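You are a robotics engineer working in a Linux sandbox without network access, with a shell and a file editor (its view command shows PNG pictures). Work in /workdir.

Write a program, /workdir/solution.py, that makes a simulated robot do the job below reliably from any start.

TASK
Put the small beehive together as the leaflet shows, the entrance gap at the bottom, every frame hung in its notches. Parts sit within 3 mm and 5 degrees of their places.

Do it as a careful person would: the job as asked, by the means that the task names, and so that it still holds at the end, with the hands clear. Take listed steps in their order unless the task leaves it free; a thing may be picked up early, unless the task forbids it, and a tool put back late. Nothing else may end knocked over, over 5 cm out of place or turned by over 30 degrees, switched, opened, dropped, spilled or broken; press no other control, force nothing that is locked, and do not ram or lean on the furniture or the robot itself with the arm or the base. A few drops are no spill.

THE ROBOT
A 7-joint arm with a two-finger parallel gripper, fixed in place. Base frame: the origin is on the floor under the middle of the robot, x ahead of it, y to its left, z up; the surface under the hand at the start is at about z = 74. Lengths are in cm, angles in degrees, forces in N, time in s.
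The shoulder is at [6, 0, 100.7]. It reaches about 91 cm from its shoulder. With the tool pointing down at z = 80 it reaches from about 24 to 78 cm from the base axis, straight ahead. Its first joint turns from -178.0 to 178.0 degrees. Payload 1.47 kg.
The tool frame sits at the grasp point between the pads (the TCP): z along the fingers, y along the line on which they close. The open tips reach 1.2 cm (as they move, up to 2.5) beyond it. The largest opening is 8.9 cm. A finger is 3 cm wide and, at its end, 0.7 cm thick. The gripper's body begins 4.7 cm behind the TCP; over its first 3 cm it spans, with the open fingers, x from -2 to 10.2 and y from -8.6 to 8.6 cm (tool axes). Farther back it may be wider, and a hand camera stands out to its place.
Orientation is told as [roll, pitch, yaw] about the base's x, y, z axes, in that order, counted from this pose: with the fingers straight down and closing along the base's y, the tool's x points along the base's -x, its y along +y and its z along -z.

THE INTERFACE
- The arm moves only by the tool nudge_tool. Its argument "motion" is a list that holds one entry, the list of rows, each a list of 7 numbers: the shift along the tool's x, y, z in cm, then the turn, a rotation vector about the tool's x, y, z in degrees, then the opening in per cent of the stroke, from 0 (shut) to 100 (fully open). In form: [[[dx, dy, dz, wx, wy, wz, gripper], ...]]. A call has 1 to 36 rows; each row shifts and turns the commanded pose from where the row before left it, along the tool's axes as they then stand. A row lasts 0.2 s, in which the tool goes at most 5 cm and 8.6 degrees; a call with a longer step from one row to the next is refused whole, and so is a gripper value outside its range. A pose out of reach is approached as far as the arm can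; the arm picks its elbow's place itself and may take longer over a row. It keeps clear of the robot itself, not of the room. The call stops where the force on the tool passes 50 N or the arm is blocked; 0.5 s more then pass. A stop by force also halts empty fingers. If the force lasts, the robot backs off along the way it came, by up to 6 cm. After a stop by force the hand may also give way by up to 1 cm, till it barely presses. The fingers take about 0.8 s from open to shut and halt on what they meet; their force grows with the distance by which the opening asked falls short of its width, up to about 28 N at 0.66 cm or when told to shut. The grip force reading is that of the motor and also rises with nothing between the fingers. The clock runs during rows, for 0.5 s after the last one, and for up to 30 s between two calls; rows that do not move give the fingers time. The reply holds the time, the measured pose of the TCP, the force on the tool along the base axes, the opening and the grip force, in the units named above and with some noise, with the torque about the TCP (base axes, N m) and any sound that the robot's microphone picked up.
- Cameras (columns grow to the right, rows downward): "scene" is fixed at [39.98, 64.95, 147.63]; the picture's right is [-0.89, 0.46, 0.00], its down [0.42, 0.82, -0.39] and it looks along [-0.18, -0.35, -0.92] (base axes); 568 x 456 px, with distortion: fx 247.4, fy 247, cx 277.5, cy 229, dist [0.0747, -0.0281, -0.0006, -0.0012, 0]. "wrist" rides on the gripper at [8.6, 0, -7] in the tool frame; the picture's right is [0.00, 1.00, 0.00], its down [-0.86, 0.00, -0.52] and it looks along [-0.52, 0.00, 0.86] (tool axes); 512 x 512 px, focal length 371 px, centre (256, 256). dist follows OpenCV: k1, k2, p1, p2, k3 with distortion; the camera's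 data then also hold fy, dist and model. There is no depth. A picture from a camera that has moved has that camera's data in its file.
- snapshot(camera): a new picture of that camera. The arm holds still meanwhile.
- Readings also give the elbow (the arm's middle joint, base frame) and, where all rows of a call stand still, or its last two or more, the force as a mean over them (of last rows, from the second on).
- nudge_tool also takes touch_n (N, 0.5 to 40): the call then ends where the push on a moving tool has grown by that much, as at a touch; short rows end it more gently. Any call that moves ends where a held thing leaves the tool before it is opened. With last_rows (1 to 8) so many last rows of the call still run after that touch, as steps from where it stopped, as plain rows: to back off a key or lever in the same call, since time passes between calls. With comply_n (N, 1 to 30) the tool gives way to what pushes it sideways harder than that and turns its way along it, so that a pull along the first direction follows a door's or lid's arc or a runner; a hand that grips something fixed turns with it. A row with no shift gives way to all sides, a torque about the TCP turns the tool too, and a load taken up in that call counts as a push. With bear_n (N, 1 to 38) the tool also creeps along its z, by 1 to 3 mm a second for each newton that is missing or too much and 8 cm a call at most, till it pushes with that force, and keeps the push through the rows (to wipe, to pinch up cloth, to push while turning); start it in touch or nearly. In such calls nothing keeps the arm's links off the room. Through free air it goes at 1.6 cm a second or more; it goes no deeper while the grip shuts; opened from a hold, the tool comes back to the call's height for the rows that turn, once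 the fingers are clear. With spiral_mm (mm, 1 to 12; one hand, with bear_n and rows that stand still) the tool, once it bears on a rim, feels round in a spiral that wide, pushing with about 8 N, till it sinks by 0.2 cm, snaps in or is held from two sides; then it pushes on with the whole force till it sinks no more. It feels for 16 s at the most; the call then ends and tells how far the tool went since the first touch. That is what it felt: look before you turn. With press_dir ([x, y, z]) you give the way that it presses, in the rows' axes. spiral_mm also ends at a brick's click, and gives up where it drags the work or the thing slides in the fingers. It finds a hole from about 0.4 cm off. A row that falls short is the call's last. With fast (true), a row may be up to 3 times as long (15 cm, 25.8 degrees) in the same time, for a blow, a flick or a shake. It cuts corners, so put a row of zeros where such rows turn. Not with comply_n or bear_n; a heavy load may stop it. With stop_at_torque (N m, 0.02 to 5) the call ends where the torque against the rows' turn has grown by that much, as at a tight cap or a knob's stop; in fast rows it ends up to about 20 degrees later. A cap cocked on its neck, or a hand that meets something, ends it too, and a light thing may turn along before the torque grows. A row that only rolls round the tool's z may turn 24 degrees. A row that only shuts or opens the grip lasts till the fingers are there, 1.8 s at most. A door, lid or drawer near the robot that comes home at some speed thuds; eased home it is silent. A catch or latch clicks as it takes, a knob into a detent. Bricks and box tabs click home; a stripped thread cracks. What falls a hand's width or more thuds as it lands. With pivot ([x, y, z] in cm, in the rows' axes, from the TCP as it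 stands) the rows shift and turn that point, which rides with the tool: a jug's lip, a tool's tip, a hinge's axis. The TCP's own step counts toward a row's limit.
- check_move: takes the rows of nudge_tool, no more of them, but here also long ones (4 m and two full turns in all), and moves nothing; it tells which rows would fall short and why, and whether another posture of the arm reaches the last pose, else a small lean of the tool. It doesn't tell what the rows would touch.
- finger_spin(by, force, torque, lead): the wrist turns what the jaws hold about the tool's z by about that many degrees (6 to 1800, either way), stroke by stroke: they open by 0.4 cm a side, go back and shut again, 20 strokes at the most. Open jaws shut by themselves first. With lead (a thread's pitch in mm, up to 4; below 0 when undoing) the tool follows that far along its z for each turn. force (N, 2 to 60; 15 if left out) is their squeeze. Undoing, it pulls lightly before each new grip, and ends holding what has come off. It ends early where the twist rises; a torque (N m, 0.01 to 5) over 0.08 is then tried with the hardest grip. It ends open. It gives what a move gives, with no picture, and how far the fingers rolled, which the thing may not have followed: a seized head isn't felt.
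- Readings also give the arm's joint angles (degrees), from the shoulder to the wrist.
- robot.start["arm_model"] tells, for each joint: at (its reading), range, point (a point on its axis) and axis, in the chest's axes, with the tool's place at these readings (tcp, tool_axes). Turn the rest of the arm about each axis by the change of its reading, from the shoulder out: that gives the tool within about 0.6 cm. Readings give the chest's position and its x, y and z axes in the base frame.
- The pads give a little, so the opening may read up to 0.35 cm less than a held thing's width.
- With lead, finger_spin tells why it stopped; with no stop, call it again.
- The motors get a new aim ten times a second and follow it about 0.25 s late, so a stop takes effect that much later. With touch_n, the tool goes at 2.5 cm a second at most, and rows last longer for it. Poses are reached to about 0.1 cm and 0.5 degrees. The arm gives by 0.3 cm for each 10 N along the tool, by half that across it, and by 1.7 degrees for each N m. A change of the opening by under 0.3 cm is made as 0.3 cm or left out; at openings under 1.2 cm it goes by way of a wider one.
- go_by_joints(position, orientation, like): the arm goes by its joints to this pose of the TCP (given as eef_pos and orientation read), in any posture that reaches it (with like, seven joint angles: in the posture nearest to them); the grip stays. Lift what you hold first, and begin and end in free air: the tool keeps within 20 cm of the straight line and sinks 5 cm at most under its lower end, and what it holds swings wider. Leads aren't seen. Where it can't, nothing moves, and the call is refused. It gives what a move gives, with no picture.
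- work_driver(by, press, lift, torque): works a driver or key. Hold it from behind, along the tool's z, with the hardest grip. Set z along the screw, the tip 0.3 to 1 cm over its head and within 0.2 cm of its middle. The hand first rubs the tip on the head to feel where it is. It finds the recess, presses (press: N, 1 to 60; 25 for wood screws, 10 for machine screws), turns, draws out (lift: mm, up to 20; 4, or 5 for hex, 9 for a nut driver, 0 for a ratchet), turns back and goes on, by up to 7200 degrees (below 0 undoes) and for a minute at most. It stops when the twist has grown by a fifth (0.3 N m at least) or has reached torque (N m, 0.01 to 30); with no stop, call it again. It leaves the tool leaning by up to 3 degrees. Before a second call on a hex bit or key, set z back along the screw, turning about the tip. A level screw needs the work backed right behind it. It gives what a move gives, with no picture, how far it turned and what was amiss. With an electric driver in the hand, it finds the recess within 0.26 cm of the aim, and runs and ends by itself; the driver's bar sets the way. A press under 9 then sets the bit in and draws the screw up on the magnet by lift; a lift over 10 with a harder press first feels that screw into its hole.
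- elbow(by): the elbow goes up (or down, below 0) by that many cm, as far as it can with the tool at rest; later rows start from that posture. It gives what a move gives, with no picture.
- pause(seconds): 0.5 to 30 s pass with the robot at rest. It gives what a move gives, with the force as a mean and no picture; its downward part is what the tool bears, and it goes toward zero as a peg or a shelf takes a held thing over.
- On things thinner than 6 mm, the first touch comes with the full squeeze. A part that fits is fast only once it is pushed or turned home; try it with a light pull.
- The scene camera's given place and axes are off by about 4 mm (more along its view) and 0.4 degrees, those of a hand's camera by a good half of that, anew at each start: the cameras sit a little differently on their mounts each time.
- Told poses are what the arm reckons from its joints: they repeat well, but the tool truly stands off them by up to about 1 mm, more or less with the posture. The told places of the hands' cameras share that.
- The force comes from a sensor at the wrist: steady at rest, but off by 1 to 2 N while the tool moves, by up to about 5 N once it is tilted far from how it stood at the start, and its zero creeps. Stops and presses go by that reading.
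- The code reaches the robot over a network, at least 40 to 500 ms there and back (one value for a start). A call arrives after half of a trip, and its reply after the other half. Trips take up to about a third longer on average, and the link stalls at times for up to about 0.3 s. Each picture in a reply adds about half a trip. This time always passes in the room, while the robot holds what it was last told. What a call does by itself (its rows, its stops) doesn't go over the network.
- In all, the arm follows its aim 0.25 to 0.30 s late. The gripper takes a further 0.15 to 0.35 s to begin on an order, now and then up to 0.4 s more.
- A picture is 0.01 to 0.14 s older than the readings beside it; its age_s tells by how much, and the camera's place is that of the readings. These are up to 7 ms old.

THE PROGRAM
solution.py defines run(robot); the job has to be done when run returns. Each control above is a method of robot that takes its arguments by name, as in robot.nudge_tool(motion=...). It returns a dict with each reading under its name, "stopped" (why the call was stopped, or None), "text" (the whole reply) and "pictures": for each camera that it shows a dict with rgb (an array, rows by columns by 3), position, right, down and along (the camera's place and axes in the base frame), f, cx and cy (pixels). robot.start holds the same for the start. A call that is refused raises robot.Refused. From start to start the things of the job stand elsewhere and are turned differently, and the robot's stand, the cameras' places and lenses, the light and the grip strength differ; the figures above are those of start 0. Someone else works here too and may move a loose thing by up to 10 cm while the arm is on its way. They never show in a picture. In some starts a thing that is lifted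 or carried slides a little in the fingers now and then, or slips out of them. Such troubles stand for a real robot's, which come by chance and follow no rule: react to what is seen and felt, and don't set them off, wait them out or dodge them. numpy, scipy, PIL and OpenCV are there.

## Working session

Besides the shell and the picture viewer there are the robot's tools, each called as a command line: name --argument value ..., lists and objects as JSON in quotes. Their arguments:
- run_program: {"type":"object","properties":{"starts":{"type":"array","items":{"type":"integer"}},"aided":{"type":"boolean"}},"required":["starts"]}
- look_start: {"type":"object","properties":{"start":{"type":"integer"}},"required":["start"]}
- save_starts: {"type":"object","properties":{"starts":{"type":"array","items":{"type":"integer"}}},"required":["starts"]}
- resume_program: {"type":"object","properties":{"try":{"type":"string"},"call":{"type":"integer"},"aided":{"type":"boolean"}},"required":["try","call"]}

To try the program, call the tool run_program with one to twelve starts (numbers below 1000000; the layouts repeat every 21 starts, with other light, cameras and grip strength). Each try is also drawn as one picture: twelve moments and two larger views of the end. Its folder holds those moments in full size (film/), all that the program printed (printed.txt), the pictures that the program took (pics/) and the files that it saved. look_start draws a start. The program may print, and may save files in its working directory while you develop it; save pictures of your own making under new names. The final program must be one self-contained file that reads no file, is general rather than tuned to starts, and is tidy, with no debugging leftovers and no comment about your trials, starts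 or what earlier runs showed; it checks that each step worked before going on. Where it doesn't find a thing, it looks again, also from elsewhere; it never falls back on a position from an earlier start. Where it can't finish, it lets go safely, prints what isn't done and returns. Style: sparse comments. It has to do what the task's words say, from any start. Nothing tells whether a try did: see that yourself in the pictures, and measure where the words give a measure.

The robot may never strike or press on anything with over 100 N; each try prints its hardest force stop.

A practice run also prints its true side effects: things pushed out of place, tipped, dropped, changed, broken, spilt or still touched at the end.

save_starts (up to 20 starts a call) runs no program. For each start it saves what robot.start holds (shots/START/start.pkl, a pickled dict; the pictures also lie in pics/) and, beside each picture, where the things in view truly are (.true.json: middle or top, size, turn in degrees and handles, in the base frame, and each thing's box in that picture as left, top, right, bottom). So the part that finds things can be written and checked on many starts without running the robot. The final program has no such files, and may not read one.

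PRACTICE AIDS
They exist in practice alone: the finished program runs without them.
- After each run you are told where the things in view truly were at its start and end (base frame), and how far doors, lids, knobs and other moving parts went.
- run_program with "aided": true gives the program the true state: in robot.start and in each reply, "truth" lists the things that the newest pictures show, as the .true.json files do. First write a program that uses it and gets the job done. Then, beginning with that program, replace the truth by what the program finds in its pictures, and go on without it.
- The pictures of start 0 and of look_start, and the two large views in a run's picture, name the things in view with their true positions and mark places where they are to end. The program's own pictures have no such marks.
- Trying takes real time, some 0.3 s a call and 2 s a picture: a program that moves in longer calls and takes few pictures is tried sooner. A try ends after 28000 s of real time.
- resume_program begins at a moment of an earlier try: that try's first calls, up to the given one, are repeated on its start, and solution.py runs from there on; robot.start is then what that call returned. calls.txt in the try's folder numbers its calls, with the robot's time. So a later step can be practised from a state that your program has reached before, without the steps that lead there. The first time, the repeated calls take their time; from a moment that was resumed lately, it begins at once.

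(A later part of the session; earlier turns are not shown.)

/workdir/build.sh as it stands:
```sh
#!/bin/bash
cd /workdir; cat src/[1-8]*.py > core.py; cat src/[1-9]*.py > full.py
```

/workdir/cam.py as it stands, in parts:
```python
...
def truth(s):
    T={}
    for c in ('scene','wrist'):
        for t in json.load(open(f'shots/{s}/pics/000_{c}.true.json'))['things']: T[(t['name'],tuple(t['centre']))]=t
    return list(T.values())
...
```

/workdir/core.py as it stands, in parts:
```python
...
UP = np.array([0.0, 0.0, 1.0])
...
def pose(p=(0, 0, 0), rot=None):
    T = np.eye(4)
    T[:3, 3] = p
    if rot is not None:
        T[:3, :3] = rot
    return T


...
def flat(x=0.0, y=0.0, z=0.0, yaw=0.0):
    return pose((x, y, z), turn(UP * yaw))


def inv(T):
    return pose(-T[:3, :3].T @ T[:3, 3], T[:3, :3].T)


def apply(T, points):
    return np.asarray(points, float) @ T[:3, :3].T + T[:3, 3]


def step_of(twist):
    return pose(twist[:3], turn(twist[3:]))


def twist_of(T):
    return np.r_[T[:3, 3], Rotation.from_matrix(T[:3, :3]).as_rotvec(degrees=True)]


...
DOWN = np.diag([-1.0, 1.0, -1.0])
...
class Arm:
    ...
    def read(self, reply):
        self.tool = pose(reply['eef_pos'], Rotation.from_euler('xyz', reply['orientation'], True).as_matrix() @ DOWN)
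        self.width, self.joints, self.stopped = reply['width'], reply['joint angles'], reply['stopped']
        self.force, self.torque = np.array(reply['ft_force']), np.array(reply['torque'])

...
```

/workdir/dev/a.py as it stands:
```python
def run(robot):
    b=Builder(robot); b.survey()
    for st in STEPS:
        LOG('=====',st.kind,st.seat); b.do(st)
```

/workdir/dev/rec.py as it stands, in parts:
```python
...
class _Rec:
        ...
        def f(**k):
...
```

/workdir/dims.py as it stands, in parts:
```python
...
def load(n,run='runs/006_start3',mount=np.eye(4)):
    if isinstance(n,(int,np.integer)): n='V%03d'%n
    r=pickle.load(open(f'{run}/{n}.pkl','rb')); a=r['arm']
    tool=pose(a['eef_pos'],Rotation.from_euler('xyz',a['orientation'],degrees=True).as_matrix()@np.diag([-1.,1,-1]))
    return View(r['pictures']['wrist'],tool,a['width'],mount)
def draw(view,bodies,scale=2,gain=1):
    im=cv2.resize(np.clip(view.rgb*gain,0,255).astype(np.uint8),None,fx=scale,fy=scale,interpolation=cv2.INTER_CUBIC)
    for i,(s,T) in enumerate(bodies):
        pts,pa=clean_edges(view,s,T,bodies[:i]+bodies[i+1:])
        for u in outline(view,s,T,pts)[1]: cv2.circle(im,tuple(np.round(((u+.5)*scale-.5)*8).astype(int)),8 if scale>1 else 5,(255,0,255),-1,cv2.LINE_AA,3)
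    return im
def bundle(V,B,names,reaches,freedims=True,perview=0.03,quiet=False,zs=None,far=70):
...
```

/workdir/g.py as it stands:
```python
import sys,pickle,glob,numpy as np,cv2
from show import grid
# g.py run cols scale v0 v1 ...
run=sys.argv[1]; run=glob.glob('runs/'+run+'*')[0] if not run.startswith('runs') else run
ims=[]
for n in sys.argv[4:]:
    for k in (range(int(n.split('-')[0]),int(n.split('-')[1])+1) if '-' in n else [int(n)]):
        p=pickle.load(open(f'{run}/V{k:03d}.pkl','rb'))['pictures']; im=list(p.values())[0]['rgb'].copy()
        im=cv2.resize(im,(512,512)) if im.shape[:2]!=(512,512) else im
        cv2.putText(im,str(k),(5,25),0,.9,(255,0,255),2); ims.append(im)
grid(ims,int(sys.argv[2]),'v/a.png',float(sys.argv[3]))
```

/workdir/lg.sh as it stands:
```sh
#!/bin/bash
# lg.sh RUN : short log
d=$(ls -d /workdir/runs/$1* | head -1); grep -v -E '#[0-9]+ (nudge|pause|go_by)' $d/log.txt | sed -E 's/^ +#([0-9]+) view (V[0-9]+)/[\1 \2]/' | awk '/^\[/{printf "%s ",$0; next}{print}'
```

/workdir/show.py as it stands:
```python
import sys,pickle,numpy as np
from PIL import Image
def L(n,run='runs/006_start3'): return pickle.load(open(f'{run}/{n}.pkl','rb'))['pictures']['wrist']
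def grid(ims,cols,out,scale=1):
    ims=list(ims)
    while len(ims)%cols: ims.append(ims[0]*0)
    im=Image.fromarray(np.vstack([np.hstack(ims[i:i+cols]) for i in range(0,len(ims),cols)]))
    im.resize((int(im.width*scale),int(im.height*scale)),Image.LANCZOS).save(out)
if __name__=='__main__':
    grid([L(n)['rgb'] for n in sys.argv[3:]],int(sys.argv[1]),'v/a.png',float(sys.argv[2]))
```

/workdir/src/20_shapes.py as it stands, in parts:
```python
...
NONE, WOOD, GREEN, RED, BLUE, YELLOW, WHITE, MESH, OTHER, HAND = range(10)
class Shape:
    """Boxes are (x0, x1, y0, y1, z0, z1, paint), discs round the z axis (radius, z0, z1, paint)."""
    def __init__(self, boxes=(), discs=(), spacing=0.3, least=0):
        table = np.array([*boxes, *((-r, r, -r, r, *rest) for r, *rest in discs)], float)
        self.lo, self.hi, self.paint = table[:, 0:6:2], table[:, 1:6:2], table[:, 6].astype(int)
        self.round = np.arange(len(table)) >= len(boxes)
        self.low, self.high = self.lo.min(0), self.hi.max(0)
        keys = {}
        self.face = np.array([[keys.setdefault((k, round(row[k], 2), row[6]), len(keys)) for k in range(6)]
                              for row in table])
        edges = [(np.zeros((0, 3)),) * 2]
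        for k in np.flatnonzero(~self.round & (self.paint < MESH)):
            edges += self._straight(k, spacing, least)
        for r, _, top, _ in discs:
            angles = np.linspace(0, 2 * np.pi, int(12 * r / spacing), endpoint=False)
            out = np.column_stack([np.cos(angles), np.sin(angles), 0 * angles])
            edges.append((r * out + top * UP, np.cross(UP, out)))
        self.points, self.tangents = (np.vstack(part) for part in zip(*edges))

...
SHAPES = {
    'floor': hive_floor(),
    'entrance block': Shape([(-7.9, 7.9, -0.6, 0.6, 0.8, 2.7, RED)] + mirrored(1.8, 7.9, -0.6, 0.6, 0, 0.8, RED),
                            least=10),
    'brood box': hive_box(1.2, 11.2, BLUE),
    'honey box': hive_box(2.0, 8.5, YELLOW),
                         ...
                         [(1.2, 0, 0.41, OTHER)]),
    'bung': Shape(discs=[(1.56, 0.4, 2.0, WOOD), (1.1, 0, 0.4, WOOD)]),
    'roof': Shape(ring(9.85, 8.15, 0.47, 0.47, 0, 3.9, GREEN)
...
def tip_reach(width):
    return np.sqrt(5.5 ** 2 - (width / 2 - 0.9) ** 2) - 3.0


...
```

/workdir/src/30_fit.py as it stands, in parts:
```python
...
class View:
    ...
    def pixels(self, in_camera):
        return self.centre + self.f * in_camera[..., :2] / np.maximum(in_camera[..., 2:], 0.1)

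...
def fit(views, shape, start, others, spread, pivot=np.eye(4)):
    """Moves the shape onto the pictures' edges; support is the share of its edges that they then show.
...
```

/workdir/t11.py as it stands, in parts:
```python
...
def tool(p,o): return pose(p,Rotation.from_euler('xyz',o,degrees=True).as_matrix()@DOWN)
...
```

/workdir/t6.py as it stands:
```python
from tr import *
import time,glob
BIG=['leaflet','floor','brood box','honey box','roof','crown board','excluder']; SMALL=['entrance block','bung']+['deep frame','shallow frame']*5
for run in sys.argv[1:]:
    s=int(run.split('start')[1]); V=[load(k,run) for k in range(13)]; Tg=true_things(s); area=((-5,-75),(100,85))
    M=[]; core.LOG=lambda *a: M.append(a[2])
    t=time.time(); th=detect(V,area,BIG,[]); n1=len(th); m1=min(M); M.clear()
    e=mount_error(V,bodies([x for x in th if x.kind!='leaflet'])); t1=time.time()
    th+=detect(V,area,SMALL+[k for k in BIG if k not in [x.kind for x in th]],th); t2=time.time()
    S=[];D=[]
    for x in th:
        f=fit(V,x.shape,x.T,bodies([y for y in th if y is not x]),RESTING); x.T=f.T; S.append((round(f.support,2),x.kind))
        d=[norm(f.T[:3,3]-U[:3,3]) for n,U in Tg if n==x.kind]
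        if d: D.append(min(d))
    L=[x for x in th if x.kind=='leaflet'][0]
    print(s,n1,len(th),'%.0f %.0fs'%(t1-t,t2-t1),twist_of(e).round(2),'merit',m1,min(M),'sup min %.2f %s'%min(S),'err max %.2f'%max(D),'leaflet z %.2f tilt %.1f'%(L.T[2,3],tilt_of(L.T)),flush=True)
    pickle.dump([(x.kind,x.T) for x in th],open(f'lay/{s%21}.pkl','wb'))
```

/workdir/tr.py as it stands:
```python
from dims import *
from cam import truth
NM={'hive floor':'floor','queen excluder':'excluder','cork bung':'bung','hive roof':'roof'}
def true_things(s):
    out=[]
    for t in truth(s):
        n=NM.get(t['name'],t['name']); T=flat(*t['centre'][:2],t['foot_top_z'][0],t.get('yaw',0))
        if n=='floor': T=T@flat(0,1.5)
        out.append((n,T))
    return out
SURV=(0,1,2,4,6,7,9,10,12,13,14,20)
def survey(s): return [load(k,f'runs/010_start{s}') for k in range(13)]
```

```bash
cd /workdir; ./lg.sh 016 | cut -c1-170 | sed -n '/===== excl/,$p' | grep -v settle | head -130; ./lg.sh 016 | grep -E 'check|touch|SLID' | head -16 | cut -c1-150
```

```text
===== excluder (0, 0, 14.0)
plan excluder 0.6 [0.0, 6.9, 2.9, 0.0, 0.0, 180.0]
[268 V053] measure excluder sup 1.00 weak 1.00 n 323 col 0.97 [0.01, -0.07, 0.01, 0.03, -0.02, -0.09] [42.42, 34.75, 74.01]
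[278 V054] grip excluder 97 1.00/1.00 [-0.05, 0.01, -0.0, -0.11, -0.01, 0.08] 
measure brood box hidden 0
[282 V055] grip excluder 97 1.00/1.00 [-0.01, 0.01, 0.01, 0.2, 0.02, 0.02] 
measure brood box hidden 24
[288 V056] grip excluder 77 1.00/1.00 [0.01, -0.0, 0.0, 0.08, 0.0, 0.01] 
touch [0.01, 0.02, 0.0, -0.03, 0.07, 0.02] [-0.2, 0.2, -0.2] [-0.03, -0.07, -0.01]
[293 V057] measure brood box sup 1.00 weak 0.99 n 105 col 0.11 [0.0, -0.04, 0.0, 0.0, 0.0, -0.04] [48.07, -11.84, 76.8]
measure excluder sup 1.00 weak 0.99 n 315 col 0.97 [-0.0, 0.04, 0.01, 0.02, -0.01, 0.07] [48.11, -11.83, 88.01]
check excluder [-0.0, 0.04, 0.01, 0.02, -0.01, 0.07] ok
===== honey box (0, 0, 13.1)
plan honey box 1.3 [0.0, -6.8, 7.6, 0.0, 0.0, 0.0]
[297 V058] measure honey box sup 0.96 weak 0.95 n 576 col 0.70 [0.04, -0.05, 0.02, -0.06, -0.04, -0.03] [58.47, -35.85, 74.0]
[306 V059] grip honey box 133 0.59/0.45 [0.03, 0.01, -0.0, -0.08, -0.02, 0.0] 0.81/0.81 [-0.04, 0.02, 0.16, 0.15, -1.27, -0.14] SLID
measure excluder sup 0.99 weak 0.99 n 120 col 0.87 [-0.0, -0.04, -0.0, 0.01, -0.0, -0.29] [48.07, -11.83, 88.0]
[310 V060] grip honey box 150 0.82/0.83 [-0.01, -0.0, 0.0, 0.28, -0.01, -0.04] 
measure excluder sup 0.85 weak 0.81 n 184 col 0.80 [-0.01, -0.0, -0.01, 0.02, -0.01, -0.0] [48.07, -11.82, 87.99]
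[315 V061] grip honey box 114 0.84/0.82 [-0.01, 0.01, -0.01, -0.4, -0.02, 0.02] 
touch [-0.03, 0.08, -0.05, 0.56, 0.26, 0.28] [0.7, 2.2, -1.8] [-0.08, -0.31, 0.02]
[320 V062] measure excluder hidden 0
measure honey box sup 0.91 weak 0.90 n 609 col 0.72 [-0.08, 0.05, 0.0, -0.03, 0.09, 0.09] [48.0, -11.9, 87.1]
check honey box [-0.08, 0.05, 0.0, -0.03, 0.09, 0.09] ok
===== shallow frame (-6, 0, 15.7)
plan shallow frame 1.6 [0.0, 0.0, 7.5, 0.0, 0.0, 90.0]
[325 V063] measure shallow frame sup 1.00 weak 1.00 n 100 col 0.93 [-0.03, 0.01, 0.02, -0.0, -0.0, -0.14] [39.39, -37.44, 74.62]
[334 V064] grip shallow frame 86 0.94/0.87 [0.03, -0.0, -0.0, -0.02, -0.0, 0.01] 
measure honey box sup 0.82 weak 0.76 n 384 col 0.77 [0.02, -0.01, 0.01, 0.02, 0.01, -0.02] [48.01, -11.88, 87.11]
[338 V065] grip shallow frame 85 0.91/0.84 [-0.01, -0.02, 0.01, -0.07, 0.03, 0.02] 
measure honey box sup 0.73 weak 0.71 n 640 col 0.76 [-0.01, 0.01, -0.0, 0.03, 0.02, -0.02] [48.0, -11.88, 87.1]
[342 V066] grip shallow frame 40 1.00/1.00 [0.01, 0.0, -0.0, 0.01, 0.0, -0.01] 
touch [-0.02, -0.08, 0.14, -0.13, -0.12, 0.17] [-0.3, -0.4, 0.3] [0.04, -0.01, 0.0]
[347 V067] measure honey box sup 0.91 weak 0.88 n 437 col 0.80 [0.01, -0.05, 0.01, -0.02, -0.06, -0.07] [48.04, -11.88, 87.11]
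measure shallow frame sup 1.00 weak 1.00 n 81 col 0.91 [-0.04, 0.0, 0.01, -0.0, -0.0, 0.41] [48.38, -5.92, 89.71]
check shallow frame [-0.04, 0.0, 0.01, -0.0, -0.0, 0.41] ok
===== shallow frame (-3, 0, 15.7)
plan shallow frame 1.2 [0.0, 0.0, 7.5, 0.0, 0.0, 90.0]
[351 V068] measure shallow frame sup 1.00 weak 1.00 n 100 col 0.88 [-0.02, -0.0, 0.02, -0.0, 0.0, -0.02] [40.53, -34.23, 74.62]
[360 V069] grip shallow frame 87 0.90/0.86 [0.03, 0.01, -0.01, 0.05, -0.01, 0.0] 
measure honey box sup 0.80 weak 0.69 n 440 col 0.73 [-0.01, 0.03, -0.01, 0.01, 0.02, 0.01] [48.02, -11.89, 87.09]
[364 V070] grip shallow frame 85 0.90/0.82 [0.02, -0.0, -0.0, -0.01, 0.01, 0.02] 
measure honey box sup 0.82 weak 0.71 n 680 col 0.73 [-0.0, -0.01, -0.01, 0.05, 0.05, -0.05] [48.03, -11.89, 87.09]
[368 V071] grip shallow frame 53 0.98/0.97 [-0.03, -0.01, -0.02, -0.04, -0.02, -0.01] 
touch [-0.06, -0.06, 0.03, 0.03, 0.09, 0.08] [-0.2, -0.1, 0.4] [0.04, 0.04, -0.02]
[373 V072] measure honey box sup 0.88 weak 0.82 n 438 col 0.73 [0.01, -0.04, 0.0, -0.0, -0.0, 0.04] [48.06, -11.88, 87.1]
measure shallow frame sup 1.00 weak 1.00 n 78 col 0.92 [-0.05, -0.0, 0.01, -0.0, -0.0, 0.14] [48.23, -8.94, 89.71]
check shallow frame [-0.05, -0.0, 0.01, -0.0, -0.0, 0.14] ok
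===== shallow frame (0, 0, 15.7)
plan shallow frame 1.3 [0.0, 0.0, 7.5, 0.0, 0.0, 90.0]
[377 V073] measure shallow frame sup 1.00 weak 1.00 n 96 col 0.92 [0.05, 0.05, 0.02, 0.0, -0.0, -0.12] [37.16, -43.85, 74.62]
[387 V074] grip shallow frame 87 0.90/0.87 [0.03, -0.01, -0.0, 0.01, 0.01, 0.01] 
measure honey box sup 0.87 weak 0.77 n 439 col 0.72 [-0.01, 0.04, -0.01, -0.0, 0.0, -0.03] [48.02, -11.89, 87.09]
[391 V075] grip shallow frame 84 0.91/0.82 [0.03, 0.01, -0.01, 0.05, -0.02, -0.01] 
measure honey box sup 0.87 weak 0.76 n 643 col 0.72 [-0.0, -0.01, -0.0, 0.03, 0.02, 0.02] [48.03, -11.89, 87.1]
[395 V076] grip shallow frame 58 0.98/0.97 [-0.03, 0.01, -0.01, 0.04, -0.02, -0.0] 
touch [-0.07, -0.04, 0.03, -0.06, -0.1, 0.06] [-0.2, -0.3, 0.2] [0.06, -0.01, -0.01]
[400 V077] measure honey box sup 0.88 weak 0.78 n 426 col 0.72 [-0.0, -0.02, 0.01, 0.01, 0.02, 0.01] [48.05, -11.9, 87.11]
measure shallow frame sup 1.00 weak 1.00 n 80 col 0.92 [-0.07, -0.0, 0.01, -0.0, -0.0, 0.13] [48.05, -11.96, 89.71]
check shallow frame [-0.07, -0.0, 0.01, -0.0, -0.0, 0.13] ok
===== shallow frame (3, 0, 15.7)
plan shallow frame 0.6 [0.0, 0.0, 7.5, 0.0, 0.0, 90.0]
[404 V078] measure shallow frame sup 1.00 weak 1.00 n 92 col 0.91 [0.06, 0.01, 0.02, 0.0, -0.0, -0.15] [38.3, -40.64, 74.62]
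[416 V079] grip shallow frame 87 0.93/0.88 [0.04, 0.01, -0.0, 0.07, -0.01, 0.03] 
measure honey box sup 0.87 weak 0.76 n 371 col 0.75 [-0.02, 0.01, -0.01, -0.02, 0.01, 0.02] [48.04, -11.91, 87.09]
[420 V080] grip shallow frame 87 0.91/0.83 [0.0, -0.01, -0.0, 0.02, 0.01, 0.02] 
measure honey box sup 0.84 weak 0.71 n 589 col 0.76 [0.01, 0.01, -0.02, -0.01, -0.01, 0.0] [48.03, -11.91, 87.08]
[424 V081] grip shallow frame 52 1.00/1.00 [-0.01, 0.02, -0.0, 0.07, -0.01, 0.02] 
touch [-0.03, -0.06, 0.03, 0.01, -0.06, 0.05] [-0.4, 0.0, 0.4] [0.04, 0.03, -0.02]
[429 V082] measure honey box sup 0.94 weak 0.89 n 386 col 0.72 [-0.01, -0.03, 0.03, -0.03, 0.0, 0.08] [48.07, -11.92, 87.13]
measure shallow frame sup 1.00 weak 1.00 n 78 col 0.91 [-0.02, 0.0, 0.02, -0.0, 0.0, -0.04] [47.9, -14.94, 89.72]
check shallow frame [-0.02, 0.0, 0.02, -0.0, 0.0, -0.04] ok
===== shallow frame (6, 0, 15.7)
plan shallow frame 1.0 [0.0, 0.0, 7.5, 0.0, 0.0, 90.0]
[433 V083] measure shallow frame sup 1.00 weak 1.00 n 100 col 0.86 [0.03, 0.04, 0.02, -0.0, 0.0, 0.0] [41.63, -30.99, 74.62]
[442 V084] grip shallow frame 86 0.81/0.78 [0.04, 0.01, 0.01, 0.03, 0.01, 0.03] 
measure honey box sup 0.88 weak 0.85 n 270 col 0.74 [0.01, -0.0, 0.01, 0.01, 0.0, -0.05] [48.07, -11.91, 87.11]
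[446 V085] grip shallow frame 87 0.91/0.82 [-0.01, -0.01, -0.01, 0.01, -0.01, 0.02] 
measure honey box sup 0.85 weak 0.78 n 408 col 0.75 [-0.0, -0.0, 0.01, 0.02, 0.01, 0.0] [48.08, -11.91, 87.11]
[451 V086] grip shallow frame 63 1.00/1.00 [-0.0, 0.0, -0.02, 0.01, -0.02, -0.01] 
touch [-0.06, -0.03, 0.07, 0.02, 0.54, 0.05] [-0.3, 0.0, 0.4] [0.06, -0.01, -0.02]
[456 V087] measure honey box sup 0.90 weak 0.85 n 276 col 0.71 [-0.0, -0.05, 0.03, 0.01, 0.01, 0.08] [48.13, -11.92, 87.13]
measure shallow frame sup 1.00 weak 1.00 n 78 col 0.91 [-0.0, -0.0, 0.02, -0.0, 0.0, 0.04] [47.8, -17.91, 89.72]
check shallow frame [-0.0, -0.0, 0.02, -0.0, 0.0, 0.04] ok
===== crown board (0, 0, 21.6)
plan crown board 0.6 [0.0, 6.9, 3.0, 0.0, 0.0, 0.0]
[461 V088] measure crown board sup 1.00 weak 1.00 n 363 col 0.91 [-0.01, -0.05, 0.01, -0.0, 0.03, 0.0] [39.61, -61.38, 74.01]
[470 V089] grip crown board 143 0.80/0.80 [-0.0, 0.02, 0.0, 0.35, 0.02, 0.05] 
measure honey box hidden 0
[474 V090] grip crown board 122 0.89/0.89 [-0.01, 0.01, -0.0, 0.01, -0.01, 0.06] 
measure honey box sup 0.73 weak 0.64 n 117 col 0.05 [-0.29, 0.12, -0.0, 0.02, 0.0, -0.3] [47.99, -12.2, 87.1]
[478 V091] grip crown board 142 0.84/0.77 [-0.0, -0.03, 0.0, 0.0, 0.02, 0.01] 
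touch [-0.05, -0.07, 0.03, -0.36, -0.04, -0.3] [-0.3, 0.1, 0.1] [0.0, -0.04, -0.01]
[483 V092] measure honey box sup 0.79 weak 0.79 n 88 col 0.15 [0.03, 0.11, 0.01, 0.55, 0.04, 0.07] [48.03, -11.88, 87.11]
measure crown board sup 1.00 weak 1.00 n 335 col 0.85 [-0.05, -0.55, -0.01, -0.06, 0.12, -0.14] [48.58, -11.96, 95.59]
check crown board [-0.05, -0.55, -0.01, -0.06, 0.12, -0.14] BAD
===== bung (0, 0, 21.6)
plan bung 0.1 [0.0, 0.0, 3.2, -0.0, -0.0, -150.0]
[488 V093] measure bung sup 0.73 weak 0.69 n 57 col 0.97 [-0.02, -0.03, 0.0, -0.0, -0.0, 0.0] [63.33, 28.54, 74.0]
[497 V094] grip bung 44 0.69/0.64 [0.05, -0.0, 0.02, 0.03, 0.0, 0.0] 0.90/0.85 [-0.23, -0.01, 0.24, 0.04, 1.18, 0.0] SLID
measure crown board sup 0.97 weak 0.97 n 284 col 0.83 [0.01, -0.02, -0.0, 0.02, 0.03, 0.04] [48.59, -11.96, 95.6]
[501 V095] grip bung 44 0.94/0.93 [0.02, 0.0, 0.01, -0.0, 0.0, -0.0] 
measure crown board sup 0.85 weak 0.67 n 505 col 0.82 [-0.0, -0.01, -0.0, 0.03, 0.06, 0.01] [48.6, -11.96, 95.6]
[505 V096] grip bung 44 0.93/0.91 [-0.02, 0.01, -0.0, 0.0, 0.0, -0.0] 
touch [0.01, -0.0, 0.17, -0.0, -0.11, 0.14] [-0.2, -0.2, 0.0] [0.06, -0.03, -0.01]
[510 V097] measure crown board sup 1.00 weak 1.00 n 310 col 0.90 [-0.03, -0.02, -0.02, 0.02, 0.01, 0.0] [48.62, -11.99, 95.58]
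measure bung sup 0.92 weak 0.89 n 57 col 0.96 [0.17, 0.09, 0.31, -0.74, 0.58, 1.0] [48.81, -12.0, 95.91]
check bung [0.17, 0.09, 0.31, -0.74, 0.58, 1.0] BAD
===== roof (0, 0, 20.7)
plan roof 5.7 [1.2, 0.0, 7.3, 0.0, 30.0, 0.0]
[515 V098] measure roof sup 0.90 weak 0.85 n 238 col 0.98 [-0.03, -0.09, 0.02, 0.06, 0.01, 0.02] [60.02, -59.07, 74.03]
[524 V099] grip roof 188 0.92/0.91 [-0.04, 0.05, 0.02, -0.17, -0.01, -0.08] 
measure crown board hidden 0
[528 V100] grip roof 185 0.94/0.90 [0.01, -0.01, -0.03, 0.15, 0.02, -0.01] 
measure crown board hidden 0
[533 V101] grip roof 187 0.93/0.91 [-0.0, -0.0, 0.02, -0.86, -0.0, -0.07] 
touch [0.03, 0.15, 0.11, 0.84, 0.01, -0.14] [-2.6, 1.4, -2.7] [0.06, 0.07, 0.0]
[538 V102] measure crown board hidden 0
measure roof sup 0.90 weak 0.85 n 235 col 1.00 [-0.01, 0.16, 0.01, 0.06, 0.03, -0.16] [48.19, -11.94, 94.71]
check roof [-0.01, 0.16, 0.01, 0.06, 0.03, -0.16] ok
cpu 45
touch [-0.04, 0.0, 0.02, 0.08, 0.07, 0.02] [-0.2, -0.1, -0.2] [0.02, -0.03, 0.0]
check entrance block [0.0, 0.03, 0.0, -0.0, -0.0, -0.01] ok
touch [-0.02, -0.02, -0.01, -0.1, 0.1, 0.02] [-0.1, -0.2, -3.2] [0.06, 0.23, -0.01]
check brood box [0.04, 0.01, 0.01, -0.14, -0.12, 0.06] ok
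touch [-0.02, -0.15, 0.82, 0.21, 0.07, -0.24] [-0.9, -0.6, 0.0] [0.06, -0.06, -0.02]
touch [0.04, -0.01, 0.09, 0.28, -0.03, -0.21] [-0.5, -0.6, 0.2] [0.08, -0.02, 0.0]
check deep frame [0.03, -0.0, 0.02, -0.0, 0.0, -0.02] ok
touch [0.02, -0.04, 0.05, -0.01, 0.06, -0.24] [-0.2, -0.3, 0.1] [0.08, 0.0, -0.01]
check deep frame [0.02, -0.0, 0.02, -0.0, 0.0, -0.24] ok
touch [-0.05, -0.03, 0.04, 0.03, -0.01, -0.24] [-0.3, 0.1, 0.1] [0.04, -0.01, 0.01]
check deep frame [-0.06, -0.0, 0.02, -0.0, -0.0, 0.07] ok
touch [-0.01, -0.01, 0.02, -0.04, -0.12, 0.02] [-0.4, -0.1, 0.3] [0.04, 0.03, 0.0]
check deep frame [-0.02, -0.0, 0.02, -0.0, -0.0, 0.37] ok
touch [0.02, -0.03, 0.15, 0.28, -0.11, -0.12] [-0.2, 0.1, -0.1] [0.05, -0.01, 0.01]
check deep frame [0.01, -0.0, 0.02, -0.0, 0.0, -0.04] ok
touch [0.01, 0.02, 0.0, -0.03, 0.07, 0.02] [-0.2, 0.2, -0.2] [-0.03, -0.07, -0.01]
```

View /workdir/runs/016_start3/film.png

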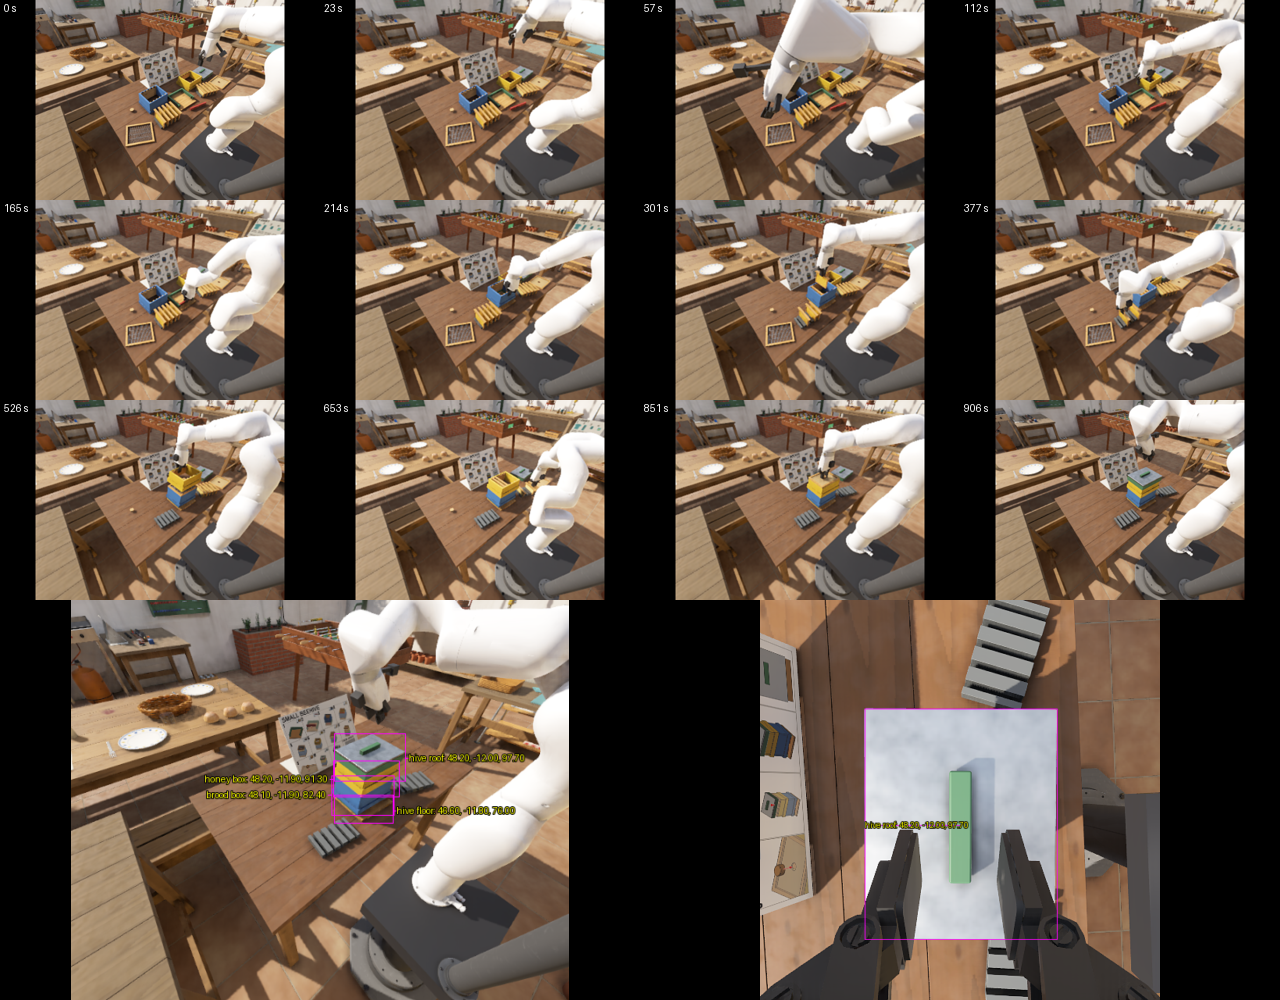

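```bash
cd /workdir; grep -E '#(46[2-7]|47[5-9]|480|481|49[0-4]|50[2-8]) ' runs/016_start3/log.txt | cut -c1-200; cat t6.out | cut -c1-150; python g.py runs/016_start3 3 1 59 91 92 93 96 97
```

```text
   #462 nudge 3 781.0 [32.8, -61.75, 79.23] [0.2, -0.1, 93.5] F [-0.3, -0.2, -0.2] [0.04, -0.03, -0.02] w 3.0 0.1 j [-66, 52, -1, 68, 1, 60, 20] 
   #463 nudge 2 782.2 [32.78, -61.81, 78.28] [0.2, -0.1, 93.5] F [-0.1, -0.1, 0.0] [0.04, 0.0, -0.02] w 3.0 0.0 j [-66, 53, -1, 68, 1, 59, 20] 
   #464 nudge 7 784.4 [32.77, -61.77, 76.92] [0.2, -0.1, 93.5] F [-0.2, -0.3, -0.1] [0.06, -0.02, -0.01] w 3.0 0.0 j [-66, 54, -1, 69, 1, 57, 20] 
   #465 nudge 1 785.9 [32.77, -61.77, 76.95] [0.2, -0.1, 93.4] F [-0.2, 0.0, -0.1] [0.01, -0.01, 0.0] w 1.18 26.3 j [-66, 54, -1, 69, 1, 57, 20] ['mean force: [-0.12, -0.23, 0.19]']
   #466 nudge 4 787.4 [32.72, -61.78, 79.97] [0.3, -0.1, 93.5] F [-0.1, -0.2, -0.8] [0.05, 0.05, -0.02] w 1.18 27.2 j [-66, 52, -1, 68, 1, 61, 20] 
   #467 nudge 20 792.5 [41.22, -11.49, 104.06] [0.2, -0.4, 86.7] F [-0.1, -0.2, -0.8] [0.05, 0.05, -0.01] w 1.18 26.7 j [-37, -22, 15, 125, 6, 76, 69] 
   #475 nudge 2 800.8 [41.28, -11.55, 99.06] [0.2, -0.2, 86.7] F [-0.1, -0.1, -0.8] [0.04, 0.05, -0.02] w 1.18 26.6 j [-36, -21, 16, 133, 6, 68, 70] 
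   #476 nudge 12 803.6 [41.29, -11.55, 98.53] [0.0, -0.2, 86.7] F [-0.5, 0.1, 0.4] [0.01, -0.03, -0.02] w 1.18 26.9 j [-36, -20, 16, 134, 6, 66, 70] ["stopped in row 10: the force on the tool changed 
   #477 pause  804.8 [41.3, -11.56, 98.53] [0.0, -0.2, 86.7] F [-0.3, 0.1, 0.1] [0.0, -0.04, -0.01] w 1.18 26.6 j [-36, -20, 16, 134, 6, 66, 70] ['mean force: [-0.32, 0.11, 0.12]']
   #478 view V091
   #479 nudge 1 806.5 [41.31, -11.56, 98.52] [0.7, -0.1, 86.7] F [-0.1, -0.1, 0.0] [0.04, 0.0, -0.02] w 3.03 0.1 j [-36, -20, 16, 133, 6, 67, 70] ['mean force: [-0.26, -0.01, 0.22]']
   #480 nudge 3 807.9 [41.3, -11.51, 99.71] [0.7, 0.0, 86.7] F [-0.1, -0.2, -0.1] [0.04, 0.0, -0.02] w 3.03 0.0 j [-36, -20, 16, 131, 6, 69, 70] 
   #481 nudge 4 809.4 [41.31, -11.51, 108.72] [0.6, 0.0, 86.7] F [-0.1, -0.2, -0.2] [0.05, -0.01, -0.02] w 3.03 0.1 j [-36, -21, 15, 117, 5, 84, 70] 
   #490 nudge 2 827.1 [63.33, 28.52, 79.08] [0.1, 0.0, -150.0] F [-0.1, -0.2, 0.0] [0.05, 0.0, -0.02] w 4.51 0.0 j [26, 44, 1, 82, -1, 53, -3] 
   #491 nudge 10 829.8 [63.32, 28.52, 77.1] [0.0, 0.0, -150.0] F [-0.2, -0.2, 0.1] [0.04, 0.0, -0.01] w 4.51 0.1 j [26, 46, 1, 82, -1, 51, -3] 
   #492 nudge 1 831.7 [63.33, 28.53, 77.14] [0.0, 0.1, -150.0] F [-0.3, 0.0, 0.1] [0.04, -0.03, -0.01] w 3.26 26.6 j [26, 46, 1, 82, -1, 51, -3] ['mean force: [-0.21, -0.1, 0.08]']
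   #493 nudge 4 833.3 [63.31, 28.53, 80.14] [0.0, 0.0, -150.0] F [-0.2, 0.0, 0.1] [0.03, -0.02, -0.02] w 3.26 26.2 j [26, 44, 1, 82, -1, 55, -3] 
   #494 nudge 18 837.9 [48.57, -11.93, 104.22] [-0.2, 0.2, 177.0] F [-0.2, -0.2, 0.1] [0.05, -0.03, -0.02] w 3.26 26.7 j [0, -8, -15, 113, -2, 75, -11] 
   #502 nudge 2 846.2 [48.88, -12.0, 99.88] [0.1, -1.0, 177.0] F [-0.3, 0.0, -0.1] [0.02, -0.03, -0.01] w 3.26 26.8 j [0, -5, -15, 117, -2, 69, -11] 
   #503 nudge 15 849.4 [48.86, -11.97, 99.14] [0.1, -1.0, 177.0] F [-0.5, -0.2, 0.4] [0.06, 0.0, -0.01] w 3.26 26.5 j [0, -5, -15, 118, -2, 68, -11] ["stopped in row 12: the force on the tool changed 
   #504 pause  850.6 [48.88, -11.97, 99.15] [0.1, -1.0, 177.0] F [-0.2, -0.2, 0.0] [0.06, -0.03, -0.01] w 3.26 26.8 j [0, -5, -15, 118, -2, 68, -11] ['mean force: [-0.29, -0.2, 0.08]']
   #505 view V096
   #506 nudge 1 852.5 [48.88, -11.97, 99.15] [0.1, -1.0, 177.0] F [-0.2, -0.2, 0.1] [0.06, -0.03, -0.01] w 4.51 0.1 j [0, -5, -15, 118, -2, 68, -11] ['mean force: [-0.18, -0.19, 0.03]']
   #507 nudge 4 854.0 [48.82, -11.94, 101.03] [0.1, -1.0, 177.1] F [-0.4, -0.1, -0.2] [0.04, -0.04, -0.01] w 4.51 0.1 j [0, -6, -14, 116, -2, 71, -11] 
   #508 nudge 4 855.6 [48.84, -11.96, 109.97] [0.2, -1.0, 177.1] F [-0.1, 0.0, -0.2] [0.02, -0.01, -0.02] w 4.51 0.1 j [0, -6, -14, 101, -2, 85, -11] 
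Traceback (most recent call last):
  File "/workdir/t6.py", line 16, in <module>
    print(s,n1,len(th),'%.0f %.0fs'%(t1-t,t2-t1),twist_of(e).round(2),'merit',m1,min(M),'sup min %.2f %s'%min(S),'err max %.2f'%max(D),'leaflet z %.2f
                                                 ~~~~~~~~^^^
  File "/workdir/core.py", line 45, in twist_of
    return np.r_[T[:3, 3], Rotation.from_matrix(T[:3, :3]).as_rotvec(degrees=True)]
                 ~^^^^^^^
TypeError: tuple indices must be integers or slices, not tuple
```

View /workdir/v/a.png

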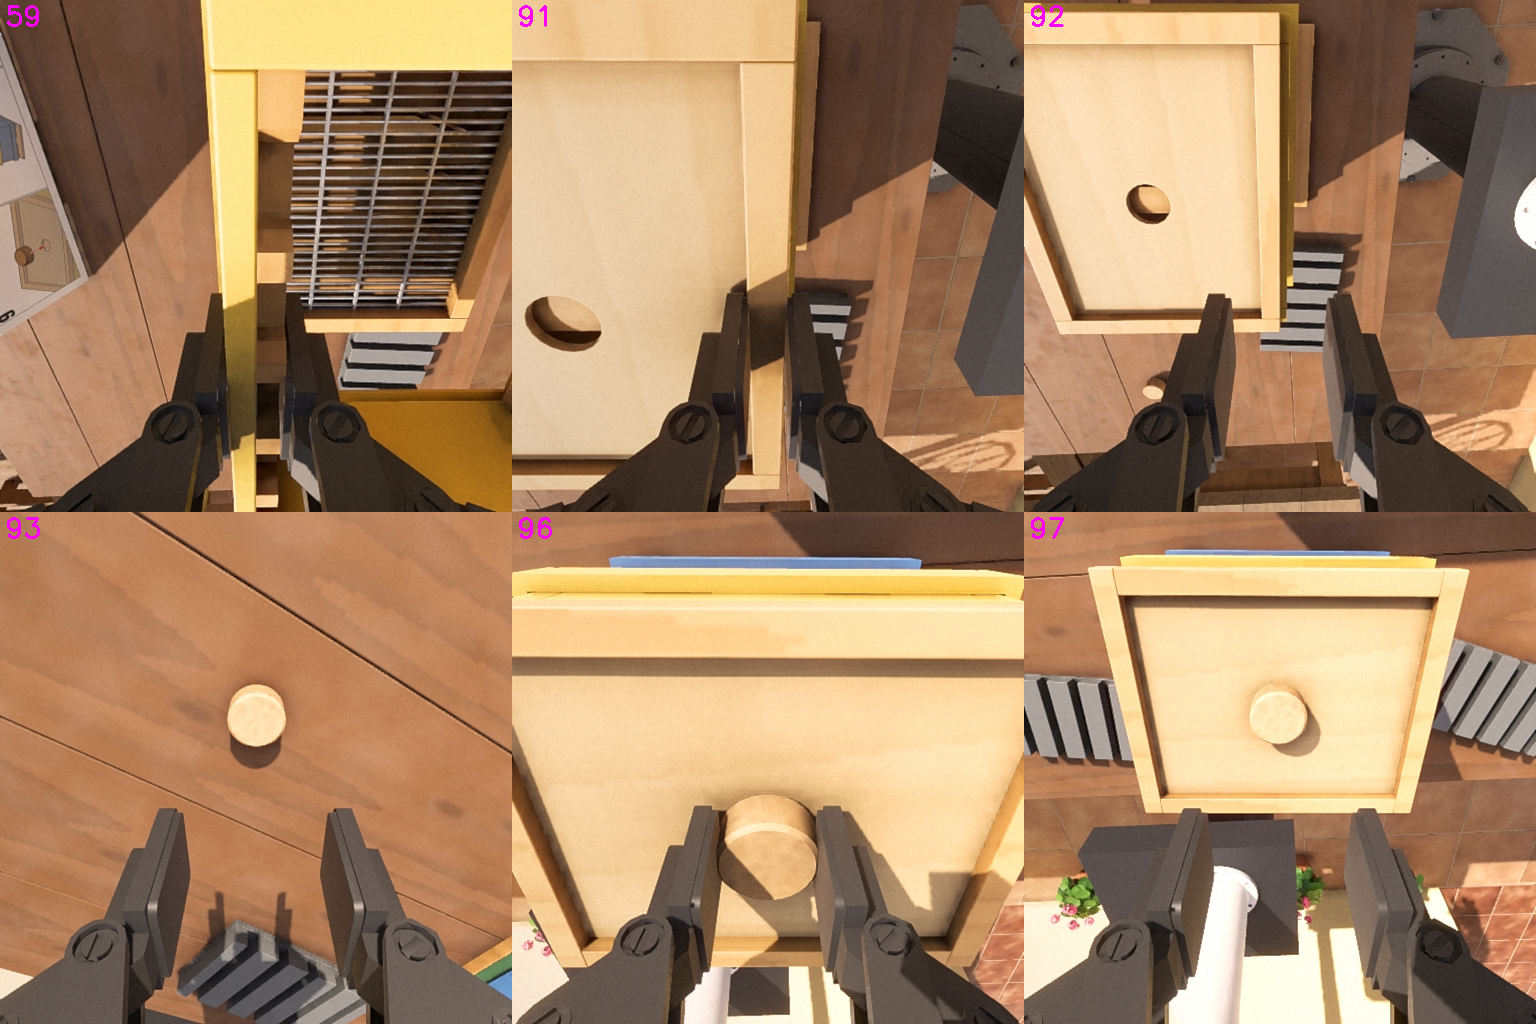

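```bash
cd /workdir; sed -i 's/e=mount_error(V,bodies(\[x for x in th if x.kind!=.leaflet.\]))/e=mount_error(V,bodies([x for x in th if x.kind!="leaflet"]))[0]/' t6.py; cat > t12.py <<'E'
from dims import *
def crop(v,P,r=50):
    x,y=v.pixels(apply(inv(v.camera),P)).round().astype(int)
    im=np.clip(v.rgb,0,255).astype(np.uint8)[max(y-r,0):y+r,max(x-r,0):x+r]
    return cv2.resize(im,(512,512),interpolation=cv2.INTER_CUBIC)
ims=[crop(load(f'plug{k}'),[63.35,28.5,75]) for k in range(1,4)]
R='runs/016_start3'
ims+=[crop(load(94,R),load(94,R).tool[:3,3]-[0,0,2],80),crop(load(96,R),[48.6,-12,96.8],80),crop(load(97,R),[48.6,-12,96.8],50)]
grid(ims,3,'v/a.png')
E
python t12.py; python - <<'E'
from cam import truth
for s in range(40):
    for t in truth(s):
        if 'bung' in t['name'] or 'roof' in t['name']: print(s,t)
E
```

```text
(no output)
```

View /workdir/v/a.png

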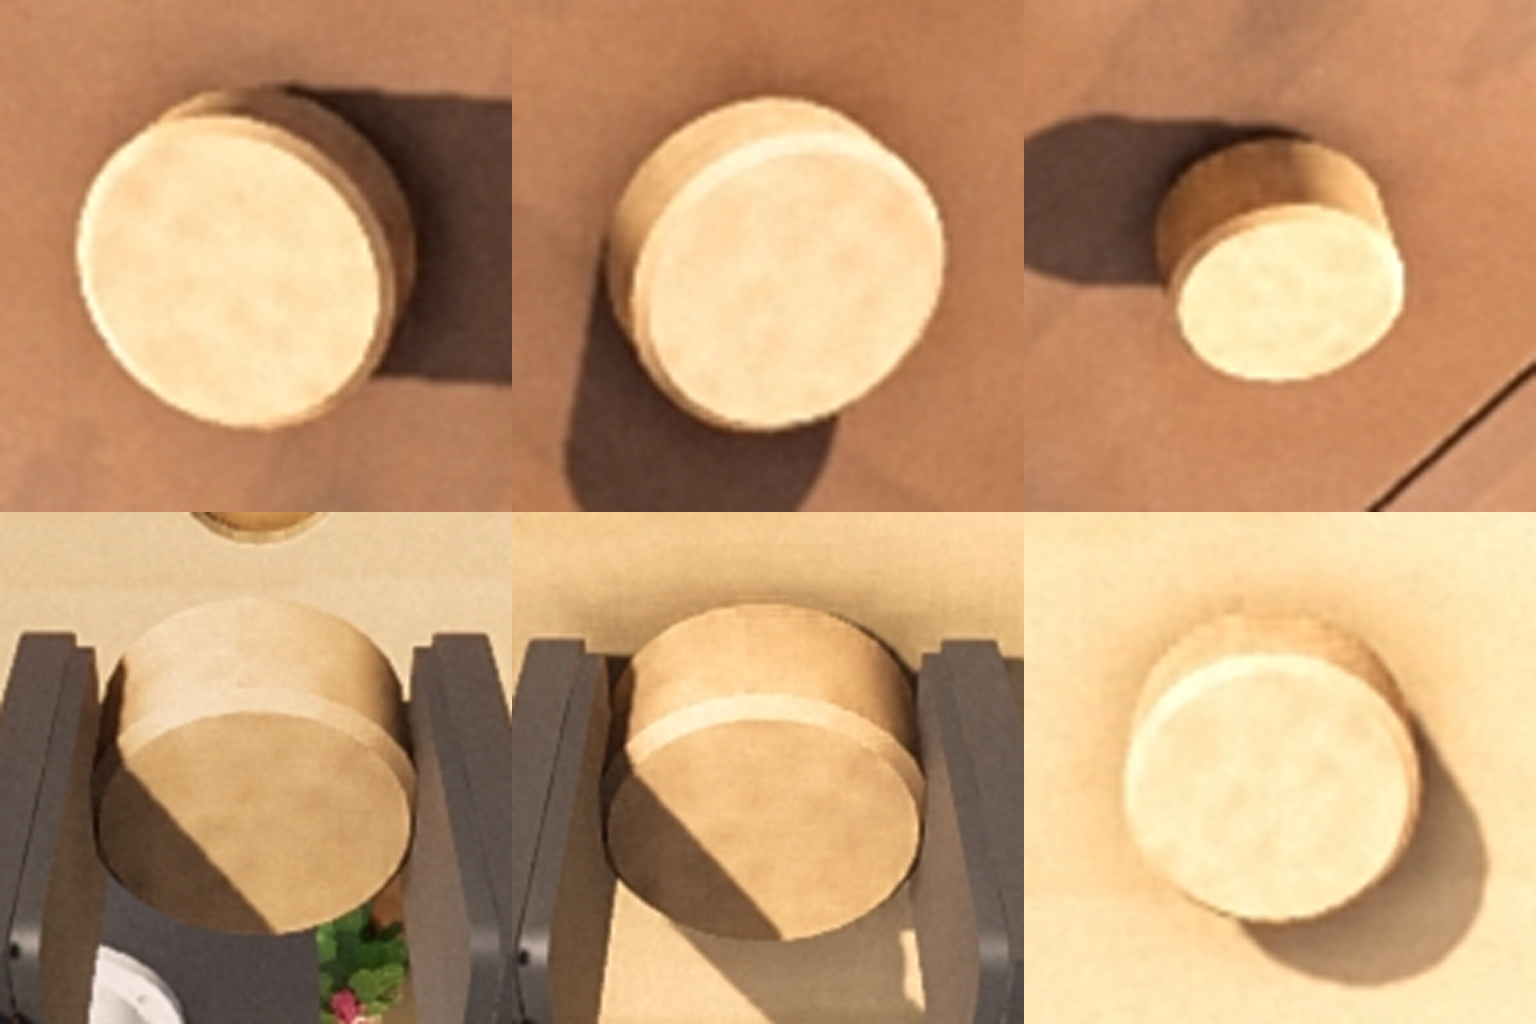

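```bash
cd /workdir; python - <<'E'
p='src/20_shapes.py'; s=open(p).read()
s=s.replace('''        for r, _, top, _ in discs:
''','''        for r, bottom, top, _ in discs:
''').replace('''            edges.append((r * out + top * UP, np.cross(UP, out)))
''','''            edges += [(r * out + z * UP, np.cross(UP, out)) for z in (bottom, top)]
''').replace("Shape(discs=[(1.56, 0.4, 2.0, WOOD), (1.1, 0, 0.4, WOOD)])","Shape(discs=[(1.65, 0.4, 1.87, WOOD), (1.1, 0, 0.4, WOOD)], spacing=0.2)")
open(p,'w').write(s)
E
./build.sh; cat > t13.py <<'E'
from dims import *
M=step_of(np.array([-0.022, 0.03, 0.018, 0.039, 0.213, -0.075]))
R='runs/016_start3'
V=[load(f'plug{k}',mount=M) for k in range(5)]+[load(93,R,M)]
B=[[SHAPES['bung'],flat(63.35,28.5,74)]]
bundle(V,B,['bungx'] and ['bung'],[4,3,2.5,2.5],perview=0.02); print(B[0][1][:3,3])
def crop(im,v,P,r=60,s=4):
    x,y=(v.pixels(apply(inv(v.camera),P))*s).round().astype(int); r*=s
    return cv2.resize(im[max(y-r,0):y+r,max(x-r,0):x+r],(512,512))
ims=[crop(draw(v,[tuple(B[0])],4),v,[63.35,28.5,75]) for v in (V[1],V[3],V[5])]
grip=flat(0,0,2.0,0)@pose((0,0,-1.3-0.04),DOWN)@pose((0,0,-tip_reach(3.1)))
for k in (94,95):
    v=load(k,R,M); T=v.tool@inv(grip); f=fit([v],SHAPES['bung'],T,[],(.3,.03,.3,.1,.1,.1)); print(twist_of(inv(T)@f.T).round(2),f.support,f.weakest,f.count)
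    ims.append(crop(draw(v,[(SHAPES['bung'],T)],4),v,T[:3,3]+UP,80))
grip=flat(0,-6.8,8.5,0)@pose((0,0,-3.4),DOWN)@pose((0,0,-tip_reach(1.4)))
v=load(59,R,M); ims.append(draw(v,[(SHAPES['honey box'],v.tool@inv(grip))],1))
grid(ims,3,'v/a.png')
cv2.imwrite('v/b.png',draw(v,[(SHAPES['honey box'],v.tool@inv(grip))],2)[...,::-1])
E
python t13.py
```

```text
4 780 med 0.16 [ 0.051 -0.03  -0.107 -0.087 -0.104 -0.05 ]
3 778 med 0.16 [ 0.047 -0.03  -0.105 -0.085 -0.096 -0.047]
2.5 778 med 0.16 [ 0.047 -0.03  -0.105 -0.085 -0.096 -0.047]
2.5 778 med 0.1 [ 0.019 -0.022 -0.057 -0.09  -0.04  -0.048]
('bung', 'r') 1.65>1.65
('bung', 'x') 1.65>1.65?
('bung', 'z') 0.40>0.47? 1.87>1.87
[63.33516686 28.48396221 73.99830946]
[ 0.11 -0.01 -0.11  0.   -0.01  0.  ] 0.677864155094824 0.5984630555253839 106
[ 0.06 -0.   -0.11 -0.   -0.02 -0.  ] 0.8979279019147575 0.8077067115970622 106
```

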